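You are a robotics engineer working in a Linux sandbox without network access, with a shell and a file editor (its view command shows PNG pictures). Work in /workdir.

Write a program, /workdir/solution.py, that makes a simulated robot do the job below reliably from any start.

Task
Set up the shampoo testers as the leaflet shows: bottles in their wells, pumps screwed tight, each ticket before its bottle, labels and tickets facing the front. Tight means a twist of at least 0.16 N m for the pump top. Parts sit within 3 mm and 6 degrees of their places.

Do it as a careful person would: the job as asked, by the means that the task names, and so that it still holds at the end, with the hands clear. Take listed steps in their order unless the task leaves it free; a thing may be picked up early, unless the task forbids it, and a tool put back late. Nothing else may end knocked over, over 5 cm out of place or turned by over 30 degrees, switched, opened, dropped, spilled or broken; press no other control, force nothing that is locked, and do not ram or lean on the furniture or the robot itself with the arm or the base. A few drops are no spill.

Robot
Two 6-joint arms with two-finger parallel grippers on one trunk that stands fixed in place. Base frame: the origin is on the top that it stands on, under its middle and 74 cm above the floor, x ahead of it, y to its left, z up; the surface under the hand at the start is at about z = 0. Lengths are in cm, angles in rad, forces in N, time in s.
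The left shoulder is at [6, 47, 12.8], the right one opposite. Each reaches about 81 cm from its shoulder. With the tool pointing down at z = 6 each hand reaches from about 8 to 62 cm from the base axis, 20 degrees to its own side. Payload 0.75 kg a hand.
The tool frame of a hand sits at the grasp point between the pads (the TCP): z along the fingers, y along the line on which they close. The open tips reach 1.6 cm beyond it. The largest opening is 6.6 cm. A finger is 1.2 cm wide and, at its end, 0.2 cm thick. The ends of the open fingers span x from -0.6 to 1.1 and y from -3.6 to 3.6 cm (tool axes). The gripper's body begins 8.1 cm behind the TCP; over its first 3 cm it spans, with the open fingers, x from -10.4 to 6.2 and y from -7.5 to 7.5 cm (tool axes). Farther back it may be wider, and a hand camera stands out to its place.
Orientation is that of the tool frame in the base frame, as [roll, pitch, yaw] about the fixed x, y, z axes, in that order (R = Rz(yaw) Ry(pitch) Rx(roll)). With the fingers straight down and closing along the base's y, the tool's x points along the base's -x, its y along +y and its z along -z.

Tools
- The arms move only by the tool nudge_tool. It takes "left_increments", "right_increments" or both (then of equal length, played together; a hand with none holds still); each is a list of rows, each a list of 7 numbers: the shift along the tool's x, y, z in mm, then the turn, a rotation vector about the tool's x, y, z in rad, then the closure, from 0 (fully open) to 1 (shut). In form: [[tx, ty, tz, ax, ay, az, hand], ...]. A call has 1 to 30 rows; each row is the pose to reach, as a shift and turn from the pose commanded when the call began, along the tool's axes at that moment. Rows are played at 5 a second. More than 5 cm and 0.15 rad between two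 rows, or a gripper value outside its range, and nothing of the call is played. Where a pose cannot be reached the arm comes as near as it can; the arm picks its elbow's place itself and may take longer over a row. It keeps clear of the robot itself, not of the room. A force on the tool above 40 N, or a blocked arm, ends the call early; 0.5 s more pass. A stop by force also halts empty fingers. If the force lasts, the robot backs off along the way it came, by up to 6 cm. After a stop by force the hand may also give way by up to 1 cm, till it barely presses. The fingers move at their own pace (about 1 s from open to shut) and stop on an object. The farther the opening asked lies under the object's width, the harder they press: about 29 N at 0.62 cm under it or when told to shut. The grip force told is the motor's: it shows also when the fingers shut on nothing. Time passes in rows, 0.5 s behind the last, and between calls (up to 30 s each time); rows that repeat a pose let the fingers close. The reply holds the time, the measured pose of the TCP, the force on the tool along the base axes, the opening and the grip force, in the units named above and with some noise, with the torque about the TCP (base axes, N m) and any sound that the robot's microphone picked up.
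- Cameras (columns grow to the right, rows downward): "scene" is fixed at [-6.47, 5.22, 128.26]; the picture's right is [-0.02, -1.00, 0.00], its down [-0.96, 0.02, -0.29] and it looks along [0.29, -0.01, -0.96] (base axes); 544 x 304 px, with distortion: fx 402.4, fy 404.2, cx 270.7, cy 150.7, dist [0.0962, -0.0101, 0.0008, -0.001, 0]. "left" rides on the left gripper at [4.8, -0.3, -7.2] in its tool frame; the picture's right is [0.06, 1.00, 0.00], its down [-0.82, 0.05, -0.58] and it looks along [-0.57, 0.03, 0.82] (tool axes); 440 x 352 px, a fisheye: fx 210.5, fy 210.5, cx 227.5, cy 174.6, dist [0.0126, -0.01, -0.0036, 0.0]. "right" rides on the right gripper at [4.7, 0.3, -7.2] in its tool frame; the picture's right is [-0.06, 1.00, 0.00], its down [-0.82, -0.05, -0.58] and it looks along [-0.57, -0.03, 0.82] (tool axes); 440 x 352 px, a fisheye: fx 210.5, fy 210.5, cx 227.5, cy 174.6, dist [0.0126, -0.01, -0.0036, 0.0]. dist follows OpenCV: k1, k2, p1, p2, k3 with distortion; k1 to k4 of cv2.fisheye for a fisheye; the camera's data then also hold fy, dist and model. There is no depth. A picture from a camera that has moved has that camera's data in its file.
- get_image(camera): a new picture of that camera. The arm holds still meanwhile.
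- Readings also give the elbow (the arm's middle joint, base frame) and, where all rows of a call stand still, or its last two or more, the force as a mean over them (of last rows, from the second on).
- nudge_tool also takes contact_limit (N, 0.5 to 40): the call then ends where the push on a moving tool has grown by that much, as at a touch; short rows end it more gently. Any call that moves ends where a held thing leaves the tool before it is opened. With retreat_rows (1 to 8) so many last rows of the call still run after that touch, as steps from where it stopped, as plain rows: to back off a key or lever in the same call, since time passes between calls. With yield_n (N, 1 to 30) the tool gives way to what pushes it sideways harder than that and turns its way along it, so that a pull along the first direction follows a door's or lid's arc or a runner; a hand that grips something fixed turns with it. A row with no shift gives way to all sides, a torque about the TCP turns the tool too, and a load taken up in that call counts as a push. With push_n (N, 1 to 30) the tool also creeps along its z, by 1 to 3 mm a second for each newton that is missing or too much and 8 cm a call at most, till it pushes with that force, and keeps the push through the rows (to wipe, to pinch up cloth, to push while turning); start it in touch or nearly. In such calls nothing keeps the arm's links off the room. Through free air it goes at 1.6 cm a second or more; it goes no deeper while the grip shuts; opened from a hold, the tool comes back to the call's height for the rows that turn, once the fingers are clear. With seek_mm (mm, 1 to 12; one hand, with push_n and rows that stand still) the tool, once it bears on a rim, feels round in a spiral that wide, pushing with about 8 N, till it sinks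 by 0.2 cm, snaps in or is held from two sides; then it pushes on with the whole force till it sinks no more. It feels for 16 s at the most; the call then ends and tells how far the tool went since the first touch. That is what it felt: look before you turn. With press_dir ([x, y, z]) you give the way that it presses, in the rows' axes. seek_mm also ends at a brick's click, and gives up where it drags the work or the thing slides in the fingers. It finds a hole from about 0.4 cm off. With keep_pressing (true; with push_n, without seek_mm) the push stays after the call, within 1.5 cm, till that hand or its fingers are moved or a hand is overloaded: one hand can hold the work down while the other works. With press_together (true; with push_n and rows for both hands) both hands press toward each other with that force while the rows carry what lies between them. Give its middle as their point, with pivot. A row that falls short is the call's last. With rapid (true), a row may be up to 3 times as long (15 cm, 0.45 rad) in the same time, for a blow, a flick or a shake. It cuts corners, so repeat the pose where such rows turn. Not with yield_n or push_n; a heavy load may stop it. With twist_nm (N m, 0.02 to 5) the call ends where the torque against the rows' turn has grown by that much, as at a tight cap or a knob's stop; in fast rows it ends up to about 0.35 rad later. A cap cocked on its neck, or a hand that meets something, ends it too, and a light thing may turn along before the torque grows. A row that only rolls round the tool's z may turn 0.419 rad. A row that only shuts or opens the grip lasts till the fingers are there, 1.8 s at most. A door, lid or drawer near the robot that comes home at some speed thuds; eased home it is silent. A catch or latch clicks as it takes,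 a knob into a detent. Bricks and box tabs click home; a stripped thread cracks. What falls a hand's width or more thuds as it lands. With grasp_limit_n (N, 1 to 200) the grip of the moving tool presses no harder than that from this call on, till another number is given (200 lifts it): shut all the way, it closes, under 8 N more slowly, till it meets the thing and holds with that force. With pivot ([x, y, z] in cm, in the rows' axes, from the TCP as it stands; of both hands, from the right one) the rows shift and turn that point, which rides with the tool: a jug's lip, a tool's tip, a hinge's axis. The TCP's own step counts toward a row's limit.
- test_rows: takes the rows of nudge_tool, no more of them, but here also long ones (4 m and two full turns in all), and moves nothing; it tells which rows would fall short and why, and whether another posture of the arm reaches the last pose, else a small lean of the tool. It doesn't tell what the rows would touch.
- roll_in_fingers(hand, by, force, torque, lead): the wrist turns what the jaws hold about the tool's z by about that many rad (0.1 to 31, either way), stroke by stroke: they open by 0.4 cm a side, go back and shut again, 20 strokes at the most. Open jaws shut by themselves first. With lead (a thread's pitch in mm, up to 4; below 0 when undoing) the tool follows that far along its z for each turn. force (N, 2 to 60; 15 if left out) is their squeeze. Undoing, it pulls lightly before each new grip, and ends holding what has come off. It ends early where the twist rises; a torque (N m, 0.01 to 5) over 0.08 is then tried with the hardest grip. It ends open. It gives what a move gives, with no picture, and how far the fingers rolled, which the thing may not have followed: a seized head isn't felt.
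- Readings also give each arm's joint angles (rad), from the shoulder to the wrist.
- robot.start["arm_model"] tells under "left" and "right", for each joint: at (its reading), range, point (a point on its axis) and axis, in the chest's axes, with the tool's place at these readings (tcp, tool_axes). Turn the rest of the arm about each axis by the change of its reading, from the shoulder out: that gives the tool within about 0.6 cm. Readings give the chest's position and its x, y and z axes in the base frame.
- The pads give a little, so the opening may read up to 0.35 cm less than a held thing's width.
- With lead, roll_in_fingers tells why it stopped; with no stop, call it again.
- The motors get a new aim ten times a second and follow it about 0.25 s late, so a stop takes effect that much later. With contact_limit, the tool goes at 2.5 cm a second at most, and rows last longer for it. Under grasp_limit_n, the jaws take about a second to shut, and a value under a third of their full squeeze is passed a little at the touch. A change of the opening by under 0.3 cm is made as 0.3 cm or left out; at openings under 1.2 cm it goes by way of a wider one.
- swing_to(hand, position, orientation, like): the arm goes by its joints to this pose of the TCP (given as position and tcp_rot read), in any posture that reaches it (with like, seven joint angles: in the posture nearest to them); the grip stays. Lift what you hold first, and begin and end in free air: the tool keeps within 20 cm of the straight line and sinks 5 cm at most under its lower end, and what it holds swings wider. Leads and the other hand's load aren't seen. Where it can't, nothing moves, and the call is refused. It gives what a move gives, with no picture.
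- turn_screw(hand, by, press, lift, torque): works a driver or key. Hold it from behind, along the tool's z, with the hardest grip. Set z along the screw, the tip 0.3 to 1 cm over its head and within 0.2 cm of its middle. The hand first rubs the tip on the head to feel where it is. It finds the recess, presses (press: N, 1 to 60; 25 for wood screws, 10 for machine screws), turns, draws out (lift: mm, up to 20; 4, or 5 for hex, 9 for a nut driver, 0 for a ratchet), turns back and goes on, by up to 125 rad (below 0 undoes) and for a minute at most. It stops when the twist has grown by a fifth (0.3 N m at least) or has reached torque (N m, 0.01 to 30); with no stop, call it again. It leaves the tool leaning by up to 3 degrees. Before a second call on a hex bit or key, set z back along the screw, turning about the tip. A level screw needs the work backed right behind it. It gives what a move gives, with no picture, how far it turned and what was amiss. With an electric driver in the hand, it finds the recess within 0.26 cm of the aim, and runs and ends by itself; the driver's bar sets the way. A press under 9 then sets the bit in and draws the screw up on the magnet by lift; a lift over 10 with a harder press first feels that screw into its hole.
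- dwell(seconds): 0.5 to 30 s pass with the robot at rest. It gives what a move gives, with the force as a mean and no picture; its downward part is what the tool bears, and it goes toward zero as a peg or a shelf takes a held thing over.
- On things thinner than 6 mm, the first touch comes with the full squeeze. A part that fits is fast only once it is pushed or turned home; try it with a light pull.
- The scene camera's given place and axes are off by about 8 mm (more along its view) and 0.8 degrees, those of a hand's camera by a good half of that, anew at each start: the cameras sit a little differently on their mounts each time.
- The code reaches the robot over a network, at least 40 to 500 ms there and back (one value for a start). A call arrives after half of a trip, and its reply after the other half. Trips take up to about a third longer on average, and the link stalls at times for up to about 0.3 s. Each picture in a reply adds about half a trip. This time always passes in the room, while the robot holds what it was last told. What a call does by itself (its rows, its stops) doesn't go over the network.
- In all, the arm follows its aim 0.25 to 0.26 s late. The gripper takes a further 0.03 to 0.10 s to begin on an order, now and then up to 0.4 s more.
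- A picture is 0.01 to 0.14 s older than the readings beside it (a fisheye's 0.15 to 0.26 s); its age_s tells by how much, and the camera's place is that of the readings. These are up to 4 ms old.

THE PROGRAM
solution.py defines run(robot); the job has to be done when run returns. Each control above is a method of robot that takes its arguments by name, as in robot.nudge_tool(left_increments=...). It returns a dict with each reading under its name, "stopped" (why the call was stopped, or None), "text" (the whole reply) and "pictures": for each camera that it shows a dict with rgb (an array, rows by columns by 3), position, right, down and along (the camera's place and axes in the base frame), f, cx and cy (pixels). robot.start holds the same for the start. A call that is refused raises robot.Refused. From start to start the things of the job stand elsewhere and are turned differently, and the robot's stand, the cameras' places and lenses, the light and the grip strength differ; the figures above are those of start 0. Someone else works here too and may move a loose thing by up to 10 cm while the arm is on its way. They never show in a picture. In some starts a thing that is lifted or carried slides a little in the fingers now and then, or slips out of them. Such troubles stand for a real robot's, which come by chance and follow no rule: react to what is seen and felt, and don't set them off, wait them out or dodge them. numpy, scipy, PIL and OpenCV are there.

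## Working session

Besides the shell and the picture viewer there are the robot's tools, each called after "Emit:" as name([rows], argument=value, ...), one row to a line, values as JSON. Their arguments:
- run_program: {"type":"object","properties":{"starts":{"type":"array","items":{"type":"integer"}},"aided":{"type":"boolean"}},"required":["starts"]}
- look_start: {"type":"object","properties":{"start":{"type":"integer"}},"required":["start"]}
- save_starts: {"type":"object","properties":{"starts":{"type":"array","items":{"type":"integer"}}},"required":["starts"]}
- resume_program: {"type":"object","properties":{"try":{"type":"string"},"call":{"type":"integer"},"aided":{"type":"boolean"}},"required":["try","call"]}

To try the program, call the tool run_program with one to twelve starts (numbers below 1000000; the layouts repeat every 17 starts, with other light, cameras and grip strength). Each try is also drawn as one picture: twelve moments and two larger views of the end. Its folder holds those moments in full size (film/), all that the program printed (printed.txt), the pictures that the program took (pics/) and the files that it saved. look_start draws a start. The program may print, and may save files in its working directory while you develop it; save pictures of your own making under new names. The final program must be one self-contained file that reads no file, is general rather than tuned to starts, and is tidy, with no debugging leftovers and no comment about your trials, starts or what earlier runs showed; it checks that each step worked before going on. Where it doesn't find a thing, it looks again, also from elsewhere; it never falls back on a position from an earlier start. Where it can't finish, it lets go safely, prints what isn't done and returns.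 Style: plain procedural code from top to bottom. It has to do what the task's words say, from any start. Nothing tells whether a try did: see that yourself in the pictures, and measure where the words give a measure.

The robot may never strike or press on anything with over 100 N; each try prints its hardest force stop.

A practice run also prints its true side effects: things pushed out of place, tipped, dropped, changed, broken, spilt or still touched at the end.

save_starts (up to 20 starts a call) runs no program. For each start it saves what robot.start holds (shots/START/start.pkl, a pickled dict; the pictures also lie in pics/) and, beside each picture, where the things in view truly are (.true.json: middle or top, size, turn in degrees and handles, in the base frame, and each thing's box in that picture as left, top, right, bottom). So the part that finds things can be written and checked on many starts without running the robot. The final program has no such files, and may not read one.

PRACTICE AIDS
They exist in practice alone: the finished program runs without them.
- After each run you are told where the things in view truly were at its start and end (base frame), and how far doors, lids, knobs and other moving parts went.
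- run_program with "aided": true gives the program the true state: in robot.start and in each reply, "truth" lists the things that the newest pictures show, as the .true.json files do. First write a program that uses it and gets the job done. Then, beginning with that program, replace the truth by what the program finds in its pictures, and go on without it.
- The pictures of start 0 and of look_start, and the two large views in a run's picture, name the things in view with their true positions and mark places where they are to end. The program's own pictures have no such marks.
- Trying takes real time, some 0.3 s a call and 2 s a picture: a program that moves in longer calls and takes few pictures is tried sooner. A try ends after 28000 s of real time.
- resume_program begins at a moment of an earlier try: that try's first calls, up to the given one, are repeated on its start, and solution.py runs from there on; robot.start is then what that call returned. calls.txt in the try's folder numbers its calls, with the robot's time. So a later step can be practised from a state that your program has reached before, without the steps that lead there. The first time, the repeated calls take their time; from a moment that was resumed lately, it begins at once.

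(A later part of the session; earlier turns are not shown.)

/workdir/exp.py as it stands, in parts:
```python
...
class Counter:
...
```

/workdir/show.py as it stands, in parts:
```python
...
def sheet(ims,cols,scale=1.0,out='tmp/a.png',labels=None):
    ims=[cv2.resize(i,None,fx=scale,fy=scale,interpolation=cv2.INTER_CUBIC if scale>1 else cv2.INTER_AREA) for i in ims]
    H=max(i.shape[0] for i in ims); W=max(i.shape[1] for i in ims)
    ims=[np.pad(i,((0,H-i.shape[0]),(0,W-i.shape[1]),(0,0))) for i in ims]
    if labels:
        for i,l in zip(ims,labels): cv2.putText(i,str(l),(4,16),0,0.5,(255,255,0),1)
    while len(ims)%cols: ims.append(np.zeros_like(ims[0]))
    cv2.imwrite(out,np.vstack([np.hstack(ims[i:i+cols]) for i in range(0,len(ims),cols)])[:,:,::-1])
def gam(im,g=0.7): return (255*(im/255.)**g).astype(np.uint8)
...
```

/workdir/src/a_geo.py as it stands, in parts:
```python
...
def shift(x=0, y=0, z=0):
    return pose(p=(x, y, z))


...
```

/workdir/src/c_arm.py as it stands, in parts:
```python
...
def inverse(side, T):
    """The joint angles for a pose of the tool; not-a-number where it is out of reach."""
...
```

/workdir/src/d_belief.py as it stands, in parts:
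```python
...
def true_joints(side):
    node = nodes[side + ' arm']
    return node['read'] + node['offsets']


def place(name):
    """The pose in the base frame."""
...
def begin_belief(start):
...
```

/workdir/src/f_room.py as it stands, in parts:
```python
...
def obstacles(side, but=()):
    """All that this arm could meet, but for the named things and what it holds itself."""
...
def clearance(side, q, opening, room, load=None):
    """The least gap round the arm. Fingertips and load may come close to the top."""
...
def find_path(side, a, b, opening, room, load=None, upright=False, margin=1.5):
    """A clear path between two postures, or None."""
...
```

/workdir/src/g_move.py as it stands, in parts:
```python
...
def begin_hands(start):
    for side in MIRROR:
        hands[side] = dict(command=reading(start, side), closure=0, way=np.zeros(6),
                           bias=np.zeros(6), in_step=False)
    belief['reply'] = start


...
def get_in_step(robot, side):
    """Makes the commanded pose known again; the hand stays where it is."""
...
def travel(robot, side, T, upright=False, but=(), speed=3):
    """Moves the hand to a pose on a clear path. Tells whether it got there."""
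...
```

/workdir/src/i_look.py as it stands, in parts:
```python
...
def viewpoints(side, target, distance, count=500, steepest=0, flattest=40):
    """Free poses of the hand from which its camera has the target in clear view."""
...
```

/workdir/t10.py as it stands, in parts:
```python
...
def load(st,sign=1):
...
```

```bash
cd /workdir; cat src/h_plan.py src/i_look.py; cat solution.py
```

```text
# ---------------------------------------------------------------- planning a move of a thing
# A grasp is the tool's pose in the thing's frame. The ease of a step runs from 0 (impossible)
# to 1 (ample room for the arm and its joints).

APPROACH = 5.5
LIFT = {'bottle': 3.6, 'ticket': 2.8, 'pump': 2}
ENTRY = {'bottle': 3.6, 'ticket': 2.5, 'pump': 9.8}


def family(name):
    return next(word for word in LIFT if word in name)


def make_grasp(T, width, opening, cost, final=True):
    return dict(T=T, width=width, opening=opening, cost=cost, final=final)


def pump_roll(T):
    """The turn about a pump's axis that brings its x on top."""
    return np.arctan2(T[2, 1], T[2, 0])


def grasps_of(name):
    T, out = place(name), []
    if family(name) == 'bottle':
        for quarter in range(4):
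            for tilt in (0, -15, 15, -30, 30, -45, 45, -60, 60):
                G = pose(rz(quarter * np.pi / 2) @ ry(rad(tilt)) @ DOWN, (0, 0, 7.2))
                out += [make_grasp(G, 4.32, opening, (tilt / 60) ** 2 + 6.2 - opening)
                        for opening in (6.2, 5.5)]
    elif family(name) == 'ticket':
        for half in (0, np.pi):
            for tilt in (0, -12, 12, -25, 25, -40, 40):
                G = pose(rz(half) @ ry(rad(tilt)) @ DOWN, (0, 0, TICKET_TOP - 1.1))
                out.append(make_grasp(G @ shift(z=-1.3), .3, 1.7, (tilt / 45) ** 2))
    else:
        for flip in (0, np.pi):
            for tilt in range(40, 141, 10):
                for lean in (0, -12, 12):
                    G = pose(rz(pump_roll(T) + rad(lean)) @ ry(rad(tilt)) @ DOWN @ rz(flip),
                             (0, 0, .8)) @ shift(z=-1 if lean else -.55)
                    cost = ((tilt - 65) / 60) ** 2 + abs(lean) / 15 + .2 * (flip == 0)
                    out.append(make_grasp(G, 3.1, 4.1 if lean else 4.6, cost, tilt <= 90))
                for lean in (0, -25, 25, -45, 45):
                    for z, width in ((-1.2, .9), (-4, .4), (-6.5, .4)):
                        G = pose(rz(pump_roll(T) + rad(lean)) @ ry(rad(tilt)) @ DOWN @ rz(flip),
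                                 (0, 0, z)) @ shift(z=-1)
                        cost = 1 + ((tilt - 90) / 70) ** 2 + abs(lean) / 60 - z / 8
                        out.append(make_grasp(G, width, width + 1.3, cost, False))
    own = room_of(SHAPES[nodes[name]['kind']]['boxes'])
    return sorted((g for g in out if gaps(hand_spheres(g['T'], g['opening']), own).min() > .1),
                  key=lambda g: g['cost'])


def ease(side, poses, opening, room, load=None):
    postures, least = [], 1
    for T in poses:
        postures.append(inverse(side, T))
        least = min(least, (joint_room(postures[-1]) - .03) / .15)
        if least <= 0:
            return 0
    if abs(np.diff(postures, axis=0)).max(initial=0) > 1.2:
        return 0
    for q in postures:
        least = min(least, clearance(side, q, opening, room, load) - .1)
        if least <= 0:
            return 0
    return least


def ease_at(side, name, grasp, T, height, room, free_room):
    """The ease of reaching a thing at T with open fingers and of moving it above there."""
    at = T @ grasp['T']
    least = ease(side, [at @ shift(z=-back) for back in (0, 1.8, 3.6, APPROACH)], grasp['opening'],
                 room)
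    if least:
        load = filling(nodes[name]['kind'])
        load[:, :3] = apply(inv(grasp['T']), load[:, :3])
        least = min(least, ease(side, [shift(z=height * s) @ at for s in (.5, 1)], grasp['width'],
                                room))
        lifted = np.c_[apply(shift(z=height) @ at, load[:, :3]), load[:, 3]]
        least *= gaps(lifted, free_room).min() > .1
    return least


def resting_places(name, room):
    """Poses in which a thing can be put down for a while, the roomier ones first."""
    T = place(name)
    if family(name) == 'ticket':
        slots = [place('rest') @ shift(k * REST_PITCH, 0, REST_FLOOR) for k in (-1, 0, 1)]
        taken = [place(other)[:3, 3] for other in things() if 'ticket' in other and other != name]
        return [S @ pose(rz(half)) for S in slots for half in (0, np.pi)
                if all(norm(p - S[:3, 3]) > 4 for p in taken)]
    lying = np.eye(4)
    if family(name) == 'pump':
        roll = pump_roll(T)
        nozzle = np.clip(wrap(roll + np.pi / 2), -1.8, 1.8)
        lying = pose(ry(-np.pi / 2) @ rz(np.pi / 2 - nozzle), (0, 0, COLLAR_RADIUS))
    spheres, found = filling(nodes[name]['kind']), []
    for x in range(12, 50, 3):
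        for y in range(-36, 40, 3):
            for yaw in rad(np.arange(0, 360, 30)):
                X = flat_pose(x, y, yaw) @ lying
                gap = gaps(np.c_[apply(X, spheres[:, :3]), spheres[:, 3]], room).min()
                if gap > 2.5:
                    found.append((norm(X[:2, 3] - T[:2, 3]) / 15 - min(gap, 6) / 2, X))
    return [X for _, X in sorted(found, key=lambda entry: entry[0])]


def can_carry(side, name, grasp, start, end, room):
    load = filling(nodes[name]['kind'])
    load[:, :3] = apply(inv(grasp['T']), load[:, :3])
    a, b = (inverse(side, T @ grasp['T']) for T in (start, end))
    upright = family(name) == 'bottle' and start[2, 2] > .9
    return find_path(side, a, b, grasp['width'], room, load, upright) is not None


def plan_move(name, goals, banned=()):
    """The next move of a thing: to one of the goals if possible, else to a resting place.

    Returns the arm, the grasp, the thing's next pose and whether that is a goal; or None."""
    T, kind, grasps = place(name), family(name), grasps_of(name)
    rooms = {side: obstacles(side, [name]) for side in MIRROR}
    start = shift(z=LIFT[kind]) @ T

    def scored(side, grasp, X, height):
        value = ease_at(side, name, grasp, X, height, rooms[side], rooms[side])
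        return 2 * (1 - value) ** 2 if value else None

    picks, ends, direct = [], [], []
    for side in MIRROR:
        for grasp in grasps:
            pick = scored(side, grasp, T, LIFT[kind])
            if pick is not None:
                picks.append((grasp['cost'] + pick, side, grasp))
            if grasp['final']:
                costs = [(scored(side, grasp, X, ENTRY[kind]), k) for k, X in enumerate(goals)]
                costs = sorted((grasp['cost'] + cost, k) for cost, k in costs if cost is not None)
                if costs:
                    ends.append((costs[0][0], side, grasp))
                if pick is not None:
                    direct += [(pick + cost, side, grasp, goals[k]) for cost, k in costs[:3]]
    picks, ends, direct = (sorted(entries, key=lambda entry: entry[0])
                           for entries in (picks, ends, direct))
    best = None
    for cost, side, grasp, X in direct[:12]:
        if can_carry(side, name, grasp, start, shift(z=ENTRY[kind]) @ X, rooms[side]):
            best = dict(cost=cost, side=side, grasp=grasp, to=X, final=True)
            break
    if best and best['cost'] < 1.6 or not picks:
        return best
    detours = []
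    for X in resting_places(name, rooms['left']):
        first = next(((cost + put, side, grasp) for cost, side, grasp in picks[:10]
                      for put in [scored(side, grasp, X, LIFT[kind])] if put is not None), None)
        second = first and next((cost + pick for cost, side, grasp in ends[:24]
                                 for pick in [scored(side, grasp, X, LIFT[kind])]
                                 if pick is not None), 5)
        if first:
            detours.append((1 + first[0] + second, first[1], first[2], X))
            if sum(entry[0] < picks[0][0] + 4 for entry in detours) >= 25:
                break
    for cost, side, grasp, X in sorted(detours, key=lambda entry: entry[0])[:12]:
        if best and best['cost'] < cost:
            break
        if can_carry(side, name, grasp, start, shift(z=LIFT[kind]) @ X, rooms[side]):
            return dict(cost=cost, side=side, grasp=grasp, to=X, final=False)
    return best


# ---------------------------------------------------------------- looking

def viewpoints(side, target, distance, count=500, steepest=0, flattest=40):
    """Free poses of the hand from which its camera has the target in clear view."""
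    random, found = belief['random'], []
    room, load, mount = obstacles(side), load_spheres(side), nodes[side + ' camera']['T'][:3, 3]
    for _ in range(count):
        slant = rad(np.sqrt(random.uniform(steepest ** 2, flattest ** 2)))
        R = (rz(random.uniform(-np.pi, np.pi)) @ ry(np.pi - slant)
             @ rz(random.uniform(-np.pi, np.pi)) @ ry(rad(14)))
        T = pose(R, target - R @ (mount + distance * np.array([-.24, 0, .97])))
        q = inverse(side, T)
        if (joint_room(q) > .1 and abs(q[3]) < 1.4
                and clearance(side, q, FULL_OPENING, room, load) > 2.5):
            found.append(T)
    return found
import sys; sys.path.insert(0,'/workdir')
from exp2 import *
SURVEY={'right':[(14,-26,-2.2),(16,-4,-.6),(36,4,1.2),(50,-4,2.4),(50,-27,.4),(32,-20,-1.4)],
        'left':[(18,38,-2.2),(16,12,-.6),(34,6,1.2),(50,16,2.4),(46,36,.4),(33,24,-1.4)]}
def run(robot):
    robot=Counter(robot); begin_belief(robot.start); begin_hands(robot.start); L=[]
    belief['clutter']=[(shift(30,0,0),np.array([90.,120,14]),0),(shift(80,0,0),np.array([28.,120,28]),0)]
    def snap(c):
        g=robot.get_image(camera=c); L.append(dict(h=c,pic=g['pictures'][c],r={k:v for k,v in belief['reply'].items() if k not in('pictures','text','truth')},truth=g['truth']))
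    for side in MIRROR: get_in_step(robot,side); assert travel(robot,side,PARKED[side],speed=4)
    snap('scene')
    for side in MIRROR:
        for x,y,roll in SURVEY[side]:
            P=viewpoints(side,np.array([x,y,0.]),34,400)
            T=min(P,key=lambda T:abs(inverse(side,T)[5]-roll)+.5*abs(inverse(side,T)[3]))
            if travel(robot,side,T,speed=4): snap(side)
            else: print('no path',side,x,y)
        travel(robot,side,PARKED[side],speed=4)
    pickle.dump((robot.start,L),open('survey.pkl','wb'))
```

```bash
cd /workdir; cat exp.py exp2.py lib.py dbg.py show.py showlog.py truth.py t10.py; cat runs/023_start33/printed.txt | tail -20
```

```text
"""helpers for experiments (dev only)"""
from lib import *
import lib, pickle, os, time
from dbg import truth_kind, truth_pose
np.set_printoptions(linewidth=200,suppress=True,precision=2)
LOG=[]
class Counter:
    def __init__(s,robot,n=0): s.r=robot; s.n=n; s.start=robot.start; s.Refused=robot.Refused; s.truth=None
    def __getattr__(s,k):
        f=getattr(s.r,k)
        def g(**kw):
            out=f(**kw); s.n+=1
            if out.get('truth'): s.truth=out['truth']
            return out
        return g
def checkpoint(robot,tag,**extra):
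    b={k:v for k,v in belief.items() if k!='reply'}
    pickle.dump((robot.n,nodes,b,hands,extra),open(f'cp_{tag}.pkl','wb')); print('checkpoint',tag,'call',robot.n)
def restore(robot,path):
    n,a,b,c,extra=pickle.load(open(path,'rb')); nodes.clear(); nodes.update(a); belief.clear(); belief.update(b); hands.clear(); hands.update(c); belief['reply']=robot.start
    robot.n=n; return extra
def pump_from_truth(t,roll):
    R=rz(rad(t['yaw']))@rx(rad(t['tilt']))@rz(roll)
    return pose(R,np.array(t['centre'])-R@[0,-.75,-2.37])
def look(robot,side,names=None,tag=''):
    g=robot.get_image(camera=side); v=make_view(g['pictures'][side],side); out={}
    for n in (things() if names is None else names):
        if n in nodes and nodes[n]['kind']: out[n]=track(v,n)
    LOG.append(dict(h=side,pic=g['pictures'][side],pose=v['pose'],tag=tag,objs=surroundings(),truth=g.get('truth'),mask=v['mask']))
    return v,out
def save(): pickle.dump(LOG,open('log.pkl','wb'))
def aimed(side,target,distance,rng,tilt=.7,n=400):
    room=obstacles(side); out=[]
    for _ in range(n):
        R=rz(rng.uniform(-3.2,3.2))@ry(np.pi-rng.uniform(0,tilt))@rz(rng.uniform(-3.14,3.14))
        c=np.array(target)-R@[-.2,0,.98]*distance; T=pose(R,c-R@[4.7,0,-7.1]); q=inverse(side,T)
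        if joint_room(q)>.1 and abs(q[3])<1.3 and clearance(side,q,6.6,room,load_spheres(side))>3: out.append(T)
    return out
def calibrate(robot,side,k=5):
    rng=np.random.default_rng(1); P=aimed(side,place('stand')[:3,3],28,rng)
    P=sorted(P[:k],key=lambda T:inverse(side,T)[5])
    for T in P:
        ok=travel(robot,side,T); v,o=look(robot,side,[n for n in things() if 'pump' not in n and n!='leaflet'],'cal')
        print(side,ok,'err',pose_step(inv(T)@place(side)).round(2)[:3],{n[:9]:round(f['quality'],2) for n,f in o.items() if f['amount']>12})
def st(robot,side,tag=''):
    r=belief['reply']
    print(f"{tag:10s} t{r['clock']:.0f} p",place(side)[:3,3],'F',np.array(r[side+'_force']),'M',np.array(r[side+'_wrist_torque']),'open',r[side+'_opening'],'g',r[side+'_gripper_force'],r['stopped'] or '',[l for l in r['text'].split('\n') if 'sound' in l or 'heard' in l])
def tr(robot,*words):
    for t in robot.truth:
        if any(w in t['name'] for w in words): print('   truth',t['name'],t['centre'],t['yaw'],t['tilt'],t['foot_top_z'],{k:v for k,v in t.items() if k not in('name','centre','size','yaw','tilt','foot_top_z','box')})
def setup(robot):
    begin_belief(robot.start); begin_hands(robot.start); LOG.clear()
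    for side in MIRROR:
        get_in_step(robot,side); travel(robot,side,PARKED[side])
    g=robot.get_image(camera='scene'); k=0
    for t in g['truth']:
        kind=truth_kind(t)
        if kind=='pump':
            add_node(f'pump {k}',pump_from_truth(t,0),spread(.3,3),None,'pump axis'); k+=1
        elif kind: add_node(kind,truth_pose(t),loose_on_top(truth_pose(t),.2,1),None,kind)
        else: belief['clutter'].append((flat_pose(*t['centre'][:2],rad(t['yaw']),t['centre'][2]),np.array(t['size'])/2,0))
from exp import *
def grasp_at(name,g):
    T=place(name)
    if 'pump' in name: T=T@pose(rz(pump_roll(T)-g['roll']))
    return T@g['T']
def pick(robot,name,p):
    s,g=p['side'],p['grasp']; g['roll']=pump_roll(place(name))
    if apart(place(OTHER[s]),PARKED[OTHER[s]])[0]>2: travel(robot,OTHER[s],PARKED[OTHER[s]])
    set_opening(robot,s,g['opening'])
    ok=travel(robot,s,grasp_at(name,g)@shift(z=-APPROACH)); assert ok
    for back in (APPROACH,2.5):
        v,o=look(robot,s,[name],'pre'); print(name,'pre q',round(o[name]['quality'],2),end=' ')
        if back==APPROACH: slide(robot,s,grasp_at(name,g)@shift(z=-2.8)); settle(robot,s,grasp_at(name,g)@shift(z=-2.6),.15,2)
    slide(robot,s,grasp_at(name,g),1); e=settle(robot,s,grasp_at(name,g),.17,2)
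    set_opening(robot,s,0,grasp_limit_n=20); print('err',round(e,2),'open',belief['reply'][s+'_opening'])
    A=adjoint(inv(relative(name,s))); attach(name,s,A@spread((.15,.15,.15),(2,4,2))@A.T)
    slide(robot,s,shift(z=LIFT[family(name)])@place(s)); before=nodes[name]['T']; v,o=look(robot,s,[name],'lifted'); print('   in hand',round(o[name]['quality'],2),pose_step(nodes[name]['T']@inv(before)))
def tool_for(name,p,X,z=0):
    if 'pump' in name: X=X@pose(rz(yaw_of(p['grasp']['T']@nodes[name]['T'])))
    return shift(z=z)@X@inv(nodes[name]['T'])
def bring(robot,name,p,target):
    s=p['side']; h=ENTRY[family(name)]; local=inv(place(target))@p['to']; goal=lambda: place(target)@local
    ok=travel(robot,s,tool_for(name,p,goal(),h),upright='bottle' in name); assert ok
    for k in range(2):
        v,o=look(robot,s,[name,'stand']+[target]*(target!='stand'),'over'); print('   over',[round(float(f['quality']),2) for f in o.values()],end='')
        print(round(settle(robot,s,tool_for(name,p,goal(),h-.3*(k+1)),.08),2),end='')
    print(); return goal
def lower(robot,name,p,goal,heights):
    s=p['side']
    for z in heights:
        slide(robot,s,tool_for(name,p,goal(),z),.8); d=place(name)[:3,3]-goal()[:3,3]; st(robot,s,f'z {z}'); print('      ',d)
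        if d[2]>z+.3: break
def release(robot,name,p,target):
    s=p['side']; set_opening(robot,s,p['grasp']['opening']); attach(name,target,spread(.15,2))
    slide(robot,s,place(s)@shift(z=-APPROACH)); v,o=look(robot,s,[name,'stand'],'after'); print('   after',round(o[name]['quality'],2),pose_step(relative(name,target)))
def study_pump(robot,s,name):
    rng=np.random.default_rng(2); loosen(name,spread(.4,3)); V=[]
    for T in aimed(s,place(name)[:3,3],20,rng,.5)[:3]:
        travel(robot,s,T); v,o=look(robot,s,[name],'pump'); V.append(v)
    fits=[match(V,'pump',place(name)@pose(rz(r)),spread(.05,(.5,.5,12)),surroundings([name])) for r in np.arange(-3,3.2,.4)]
    f=max(fits,key=lambda f:f['quality']); print(name,[round(float(f['quality']),2) for f in fits],f['T'][:3,3],f['T'][2,:3]); nodes[name].update(T=f['T'],kind='pump'); loosen(name,spread(.01,(.1,.1,5)))
import glob as _g
for _f in sorted(_g.glob('/workdir/src/*.py')): exec(compile(open(_f).read(),_f,'exec'))
from lib import *
from show import sheet, gam
import pickle, json, time
np.set_printoptions(linewidth=200,suppress=True,precision=2)
def overlay(view,objs,scale=2):
    im=gam(view['rgb']); 
    if 'mask' in view: im=np.where(view['mask'][...,None]>0,im,(im*.6+[0,0,40]).astype(np.uint8))
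    im=cv2.resize(im,None,fx=scale,fy=scale,interpolation=cv2.INTER_CUBIC)
    for k,(kind,T) in enumerate(objs):
        i=visible_edges(view,kind,T,objs[:k]+objs[k+1:])
        if len(i):
          for u in pixels(view,apply(T,SHAPES[kind]['point'][i])): cv2.circle(im,tuple(np.round((u+.5)*scale-.5).astype(int)),1 if scale>2 else 0,(255,0,0),-1)
    return im
def truth_pose(t):
    return flat_pose(t['centre'][0],t['centre'][1],rad(t['yaw']),t['foot_top_z'][0])
def truth_kind(t):
    n=t['name']; hue=[k for k in HUES if k in n]
    if hue: return hue[0]+(' bottle' if 'tester' in n else ' ticket')
    return {'tester stand':'stand','ticket rest':'rest','pump holder':'holder','leaflet':'leaflet','pump top':'pump'}.get(n)
import sys,pickle,cv2,numpy as np
def sheet(ims,cols,scale=1.0,out='tmp/a.png',labels=None):
    ims=[cv2.resize(i,None,fx=scale,fy=scale,interpolation=cv2.INTER_CUBIC if scale>1 else cv2.INTER_AREA) for i in ims]
    H=max(i.shape[0] for i in ims); W=max(i.shape[1] for i in ims)
    ims=[np.pad(i,((0,H-i.shape[0]),(0,W-i.shape[1]),(0,0))) for i in ims]
    if labels:
        for i,l in zip(ims,labels): cv2.putText(i,str(l),(4,16),0,0.5,(255,255,0),1)
    while len(ims)%cols: ims.append(np.zeros_like(ims[0]))
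    cv2.imwrite(out,np.vstack([np.hstack(ims[i:i+cols]) for i in range(0,len(ims),cols)])[:,:,::-1])
def gam(im,g=0.7): return (255*(im/255.)**g).astype(np.uint8)
if __name__=='__main__':
    L=pickle.load(open(sys.argv[1]+'/log.pkl','rb'))
    idx=eval(sys.argv[2]); cols=int(sys.argv[3]); sc=float(sys.argv[4])
    sheet([gam(L[i]['pic']['rgb']) for i in idx],cols,sc,labels=[f"{i} {L[i]['h']} {L[i]['tag']}" for i in idx])
from dbg import *
import sys
L=pickle.load(open(sys.argv[1]+'/log.pkl','rb')); idx=eval(sys.argv[2]); cols=int(sys.argv[3]); sc=float(sys.argv[4])
crop=eval(sys.argv[5]) if len(sys.argv)>5 else None
ims=[]
for i in idx:
    e=L[i]; v=dict(e['pic'],pose=e['pose'],mask=np.ones_like(e['mask'])); im=overlay(v,e['objs'] if len(sys.argv)<7 else [],sc)
    if crop: im=im[int(crop[1]*sc):int(crop[3]*sc),int(crop[0]*sc):int(crop[2]*sc)].copy()
    ims.append(im)
sheet(ims,cols,1,labels=[f"{i} {L[i]['h']} {L[i]['tag']}" for i in idx])
import json
def truth(i):
    d={}
    out=[]
    for c in ('scene','left','right'):
        for t in json.load(open(f'shots/{i}/pics/000_{c}.true.json'))['things']:
            k=(t['name'],tuple(t['centre']))
            if k not in d:
                d[k]=1; out.append(t)
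    return out
if __name__=='__main__':
    import collections
    by=collections.defaultdict(list)
    for i in range(17):
        for t in truth(i):
            by[t['name']].append((i,t))
    for n,l in by.items():
        print(n,l[0][1]['size'], [k for k in l[0][1] if k not in('name','centre','size','yaw','tilt','foot_top_z','box')])
        if 'ticket' in n and 'rest' not in n: continue
        print('   '+' | '.join(f"{i}:{t['centre']} {t['yaw']:.0f}"+(f" t{t['tilt']}" if t['tilt'] else '') for i,t in l))
from exp import *
from truth import truth
import sys
def load(st,sign=1):
    s=pickle.load(open(f'shots/{st}/start.pkl','rb')); begin_belief(s); k=0
    for t in truth(st):
        kind=truth_kind(t)
        if kind=='pump':
            best=None
            for roll in np.arange(0,3.15,.02):
                P=pump_from_truth(t,sign*roll); h=abs(P[2,:3])@[1.55,2.3,5.75]
                e=abs(2*h-(t['foot_top_z'][1]-t['foot_top_z'][0]))+abs(apply(P,[0,0,.9])[2]-1.7)*.7
                if best is None or e<best[0]: best=(e,P)
            add_node(f'pump {k}',best[1],spread(.3,3),None,'pump'); k+=1
        elif kind: add_node(kind,truth_pose(t),loose_on_top(truth_pose(t),.2,1),None,kind)
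        else: belief['clutter'].append((flat_pose(*t['centre'][:2],rad(t['yaw']),t['centre'][2]),np.array(t['size'])/2,0))
def desc(p):
    if p is None: return 'NONE'
    G=p['grasp']['T']; return f"{p['side'][0]}{np.degrees(np.arccos(-G[2,2])):.0f}/w{p['grasp']['width']:.1f}/c{p['cost']:.1f}"+('' if p['final'] else f"->({p['to'][0,3]:.0f},{p['to'][1,3]:.0f})")
def do(name,goals):
    out=[]; t=time.time()
    for _ in range(3):
        p=plan_move(name,goals); out.append(desc(p))
        if p is None: break
        nodes[name]['T']=p['to']
        if p['final']: break
    return f"{name[:6]}:"+' '.join(out)+f' {time.time()-t:.0f}s'
if __name__=='__main__':
  for st in eval(sys.argv[1]):
    load(st); S=place('stand'); X={h:(k-1)*9.5 for k,h in enumerate(HUES)}
    order=sorted(HUES,key=lambda h:apply(S,[X[h],0,0])[1])
    print(st,'B',' | '.join(do(h+' bottle',[S@shift(X[h],WELL_Y,WELL_FLOOR)]) for h in order))
    pumps=sorted([n for n in things() if 'pump' in n],key=lambda n:place(n)[1,3])
    print('   P',' | '.join(do(n,[S@shift(X[h],WELL_Y,11)@pose(rz(a)) for a in rad(np.arange(0,360,20))]) for n,h in zip(pumps,order)))
    print('   T',' | '.join(do(h+' ticket',[S@shift(X[h],SLOT_Y,SLOT_FLOOR)]) for h in order),flush=True)
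Traceback (most recent call last):
  File "solution.py", line 10, in run
    for side in MIRROR: get_in_step(robot,side); assert travel(robot,side,PARKED[side],speed=4)
                                                        ~~~~~~^^^^^^^^^^^^^^^^^^^^^^^^^^^^^^^^^
AssertionError
```

View /workdir/start0/pics/000_scene.png

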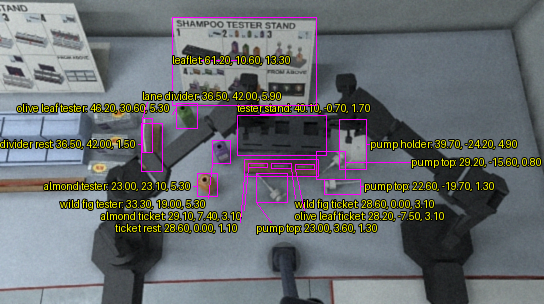

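```bash
cd /workdir; cat > solution.py <<'E'
import sys; sys.path.insert(0,'/workdir')
from exp2 import *
SURVEY={'right':[(14,-26,-2.2),(16,-4,-.6),(36,4,1.2),(50,-4,2.4),(50,-27,.4),(32,-20,-1.4)],
        'left':[(18,38,-2.2),(16,12,-.6),(34,6,1.2),(50,16,2.4),(46,36,.4),(33,24,-1.4)]}
UNSEEN=[(shift(60,0,0),np.array([42.,120,12.]),0),(shift(30,0,0),np.array([60.,34,12.]),0),(shift(80,0,0),np.array([28.,120,28]),0)]
def run(robot):
    robot=Counter(robot); begin_belief(robot.start); begin_hands(robot.start); L=[]
    belief['clutter']=UNSEEN
    def snap(c):
        g=robot.get_image(camera=c); L.append(dict(h=c,pic=g['pictures'][c],r={k:v for k,v in belief['reply'].items() if k not in('pictures','text','truth')},truth=g['truth']))
    for side in MIRROR: get_in_step(robot,side); assert travel(robot,side,PARKED[side],speed=4)
    snap('scene')
    for side in MIRROR:
        for x,y,roll in SURVEY[side]:
            P=viewpoints(side,np.array([x,y,0.]),34,400)
            T=min(P,key=lambda T:abs(inverse(side,T)[5]-roll)+.5*abs(inverse(side,T)[3]))
            if travel(robot,side,T,speed=4): snap(side)
            else: print('no path',side,x,y)
        travel(robot,side,PARKED[side],speed=4)
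    pickle.dump((robot.start,L),open('survey.pkl','wb'))
E
cat > t11.py <<'E'
from solution import *
for st in range(0,17,4):
    s=pickle.load(open(f'shots/{st}/start.pkl','rb')); begin_belief(s); begin_hands(s); belief['clutter']=UNSEEN
    out=[]
    for side in MIRROR:
        q=true_joints(side); room=obstacles(side)
        out.append((side,place(side)[:3,3].round(0).tolist(),round(clearance(side,q,6.6,room),1)))
        goals=[PARKED[side]]
        for x,y,roll in SURVEY[side]:
            P=viewpoints(side,np.array([x,y,0.]),34,400)
            goals.append(min(P,key=lambda T:abs(inverse(side,T)[5]-roll)+.5*abs(inverse(side,T)[3])))
        for T in goals+[PARKED[side]]:
            b=inverse(side,T); p=find_path(side,q,b,6.6,room); out.append(p and len(p)); q=b
    print(st,out)
E
time python3 t11.py
python3 - <<'E'
import pickle,numpy as np
for st in range(17):
    s=pickle.load(open(f'/workdir/shots/{st}/start.pkl','rb')); print(st,s['left_position'],s['right_position'])
E
```

```text
0 [('left', [34.0, 10.0, 22.0], np.float64(4.6)), 39, 25, 28, 21, 21, 21, 19, 35, ('right', [31.0, -16.0, 25.0], np.float64(4.6)), 31, 37, 38, 21, 23, 21, 20, 24]
4 [('left', [41.0, 29.0, 22.0], np.float64(1.8)), 30, 25, 28, 21, 21, 21, 19, 35, ('right', [34.0, -10.0, 22.0], np.float64(4.6)), 38, 37, 38, 21, 23, 21, 20, 24]
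8 [('left', [31.0, 17.0, 29.0], np.float64(4.6)), 30, 25, 28, 21, 21, 21, 19, 35, ('right', [34.0, -9.0, 22.0], np.float64(4.6)), 40, 37, 38, 20, 19, 21, 20, 24]
12 [('left', [34.0, 7.0, 22.0], np.float64(4.6)), 42, 25, 28, 21, 21, 21, 19, 35, ('right', [35.0, -23.0, 26.0], np.float64(4.6)), 27, 37, 38, 21, 23, 21, 20, 24]
16 [('left', [38.0, 42.0, 24.0], np.float64(4.6)), 22, 25, 28, 21, 21, 21, 19, 35, ('right', [39.0, -47.0, 20.0], np.float64(0.4)), 23, 37, 38, 21, 23, 21, 20, 24]
0 [33.91, 9.54, 21.83] [31.49, -15.96, 25.4]
1 [27.75, 22.06, 31.44] [33.79, -9.58, 22.02]
2 [35.57, 40.12, 28.06] [28.76, 0.74, 21.58]
3 [32.97, 12.57, 21.94] [33.23, -11.48, 21.9]
4 [41.49, 28.89, 22.01] [33.7, -9.83, 21.9]
5 [32.01, 14.86, 22.06] [33.45, -10.83, 21.99]
6 [35.4, 22.18, 22.01] [28.17, -5.77, 26.47]
7 [27.52, 31.59, 34.96] [28.75, 0.43, 21.84]
8 [31.08, 16.97, 28.83] [34.01, -8.54, 21.85]
9 [33.43, 35.3, 30.01] [39.64, -46.88, 29.35]
10 [28.93, 30.38, 32.92] [28.73, 0.45, 22.24]
11 [28.59, 20.92, 28.06] [34.93, -4.04, 21.76]
12 [34.44, 7.37, 21.87] [34.69, -23.23, 25.65]
13 [34.45, 23.7, 25.36] [34.51, -6.68, 21.92]
14 [33.16, 12.17, 26.28] [28.86, -20.47, 27.49]
15 [34.39, 7.67, 21.82] [33.94, -30.18, 28.19]
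16 [38.36, 42.01, 24.43] [39.45, -47.0, 20.19]
real	0m7.066s
user	0m7.238s
sys	0m0.028s
```

Emit:
run_program(starts=[17], aided=true)

```text
start 17: the program ran to its end; ended at 80 s after 32 calls; force stops 0; side effects: none; picture: runs/024_start17/film.png
truly, at the start (base frame, cm): tester stand middle [40.1, -0.7, 1.7], turned -93.0 degrees; wild fig tester middle [33.3, 19.0, 5.3], turned -68.0 degrees; wild fig ticket middle [28.6, -0.1, 3.1], turned -93.0 degrees; olive leaf tester middle [46.2, 30.6, 5.3], turned -146.0 degrees; olive leaf ticket middle [28.2, -7.5, 3.1], turned -93.0 degrees; almond tester middle [23.0, 23.1, 5.3], turned 60.0 degrees; almond ticket middle [29.1, 7.4, 3.1], turned -93.0 degrees; pump top middle [23.0, 3.6, 1.3], turned -50.0 degrees; pump top middle [22.5, -19.7, 1.3], turned -175.0 degrees; pump top middle [29.2, -15.6, 0.8], turned 51.0 degrees; ticket rest middle [28.6, -0.1, 1.1], turned -93.0 degrees; pump holder middle [39.7, -24.3, 4.9], turned -93.0 degrees; leaflet middle [61.2, 10.6, 13.3], turned -92.0 degrees; lane divider middle [36.5, 42.0, 5.9], turned 0.0 degrees; divider rest middle [36.5, 42.0, 1.5], turned 0.0 degrees
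truly, at the end (base frame, cm): tester stand middle [40.1, -0.7, 1.7], turned -93.0 degrees; wild fig tester middle [33.3, 19.0, 5.3], turned -68.0 degrees; wild fig ticket middle [28.6, -0.1, 3.1], turned -93.0 degrees; olive leaf tester middle [46.2, 30.6, 5.3], turned -146.0 degrees; olive leaf ticket middle [28.2, -7.5, 3.1], turned -93.0 degrees; almond tester middle [23.0, 23.1, 5.3], turned 60.0 degrees; almond ticket middle [29.1, 7.4, 3.1], turned -93.0 degrees; pump top middle [23.0, 3.6, 1.3], turned -50.0 degrees; pump top middle [22.5, -19.7, 1.3], turned -175.0 degrees; pump top middle [29.2, -15.6, 0.8], turned 51.0 degrees; new bud box middle [28.0, 53.2, 3.8], turned 86.0 degrees; lane divider middle [36.5, 42.0, 5.9], turned 0.0 degrees; new bud box middle [36.8, 53.2, 3.8], turned -93.0 degrees; divider rest middle [36.5, 42.0, 1.5], turned 0.0 degrees; new bud box middle [45.6, 53.2, 3.8], turned -82.0 degrees; pump holder middle [39.7, -24.3, 4.9], turned -93.0 degrees
```

```bash
cd /workdir; cat runs/024_start17/printed.txt; python3 - <<'E'
from dbg import *
s,L=pickle.load(open('runs/024_start17/survey.pkl','rb'))
sheet([gam(e['pic']['rgb']) for e in L[1:]],4,.9,labels=[f"{i+1} {e['h']}" for i,e in enumerate(L[1:])])
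sheet([gam(L[0]['pic']['rgb'])],1,2.5,out='tmp/b.png')
E
```

```text
(no output)
```

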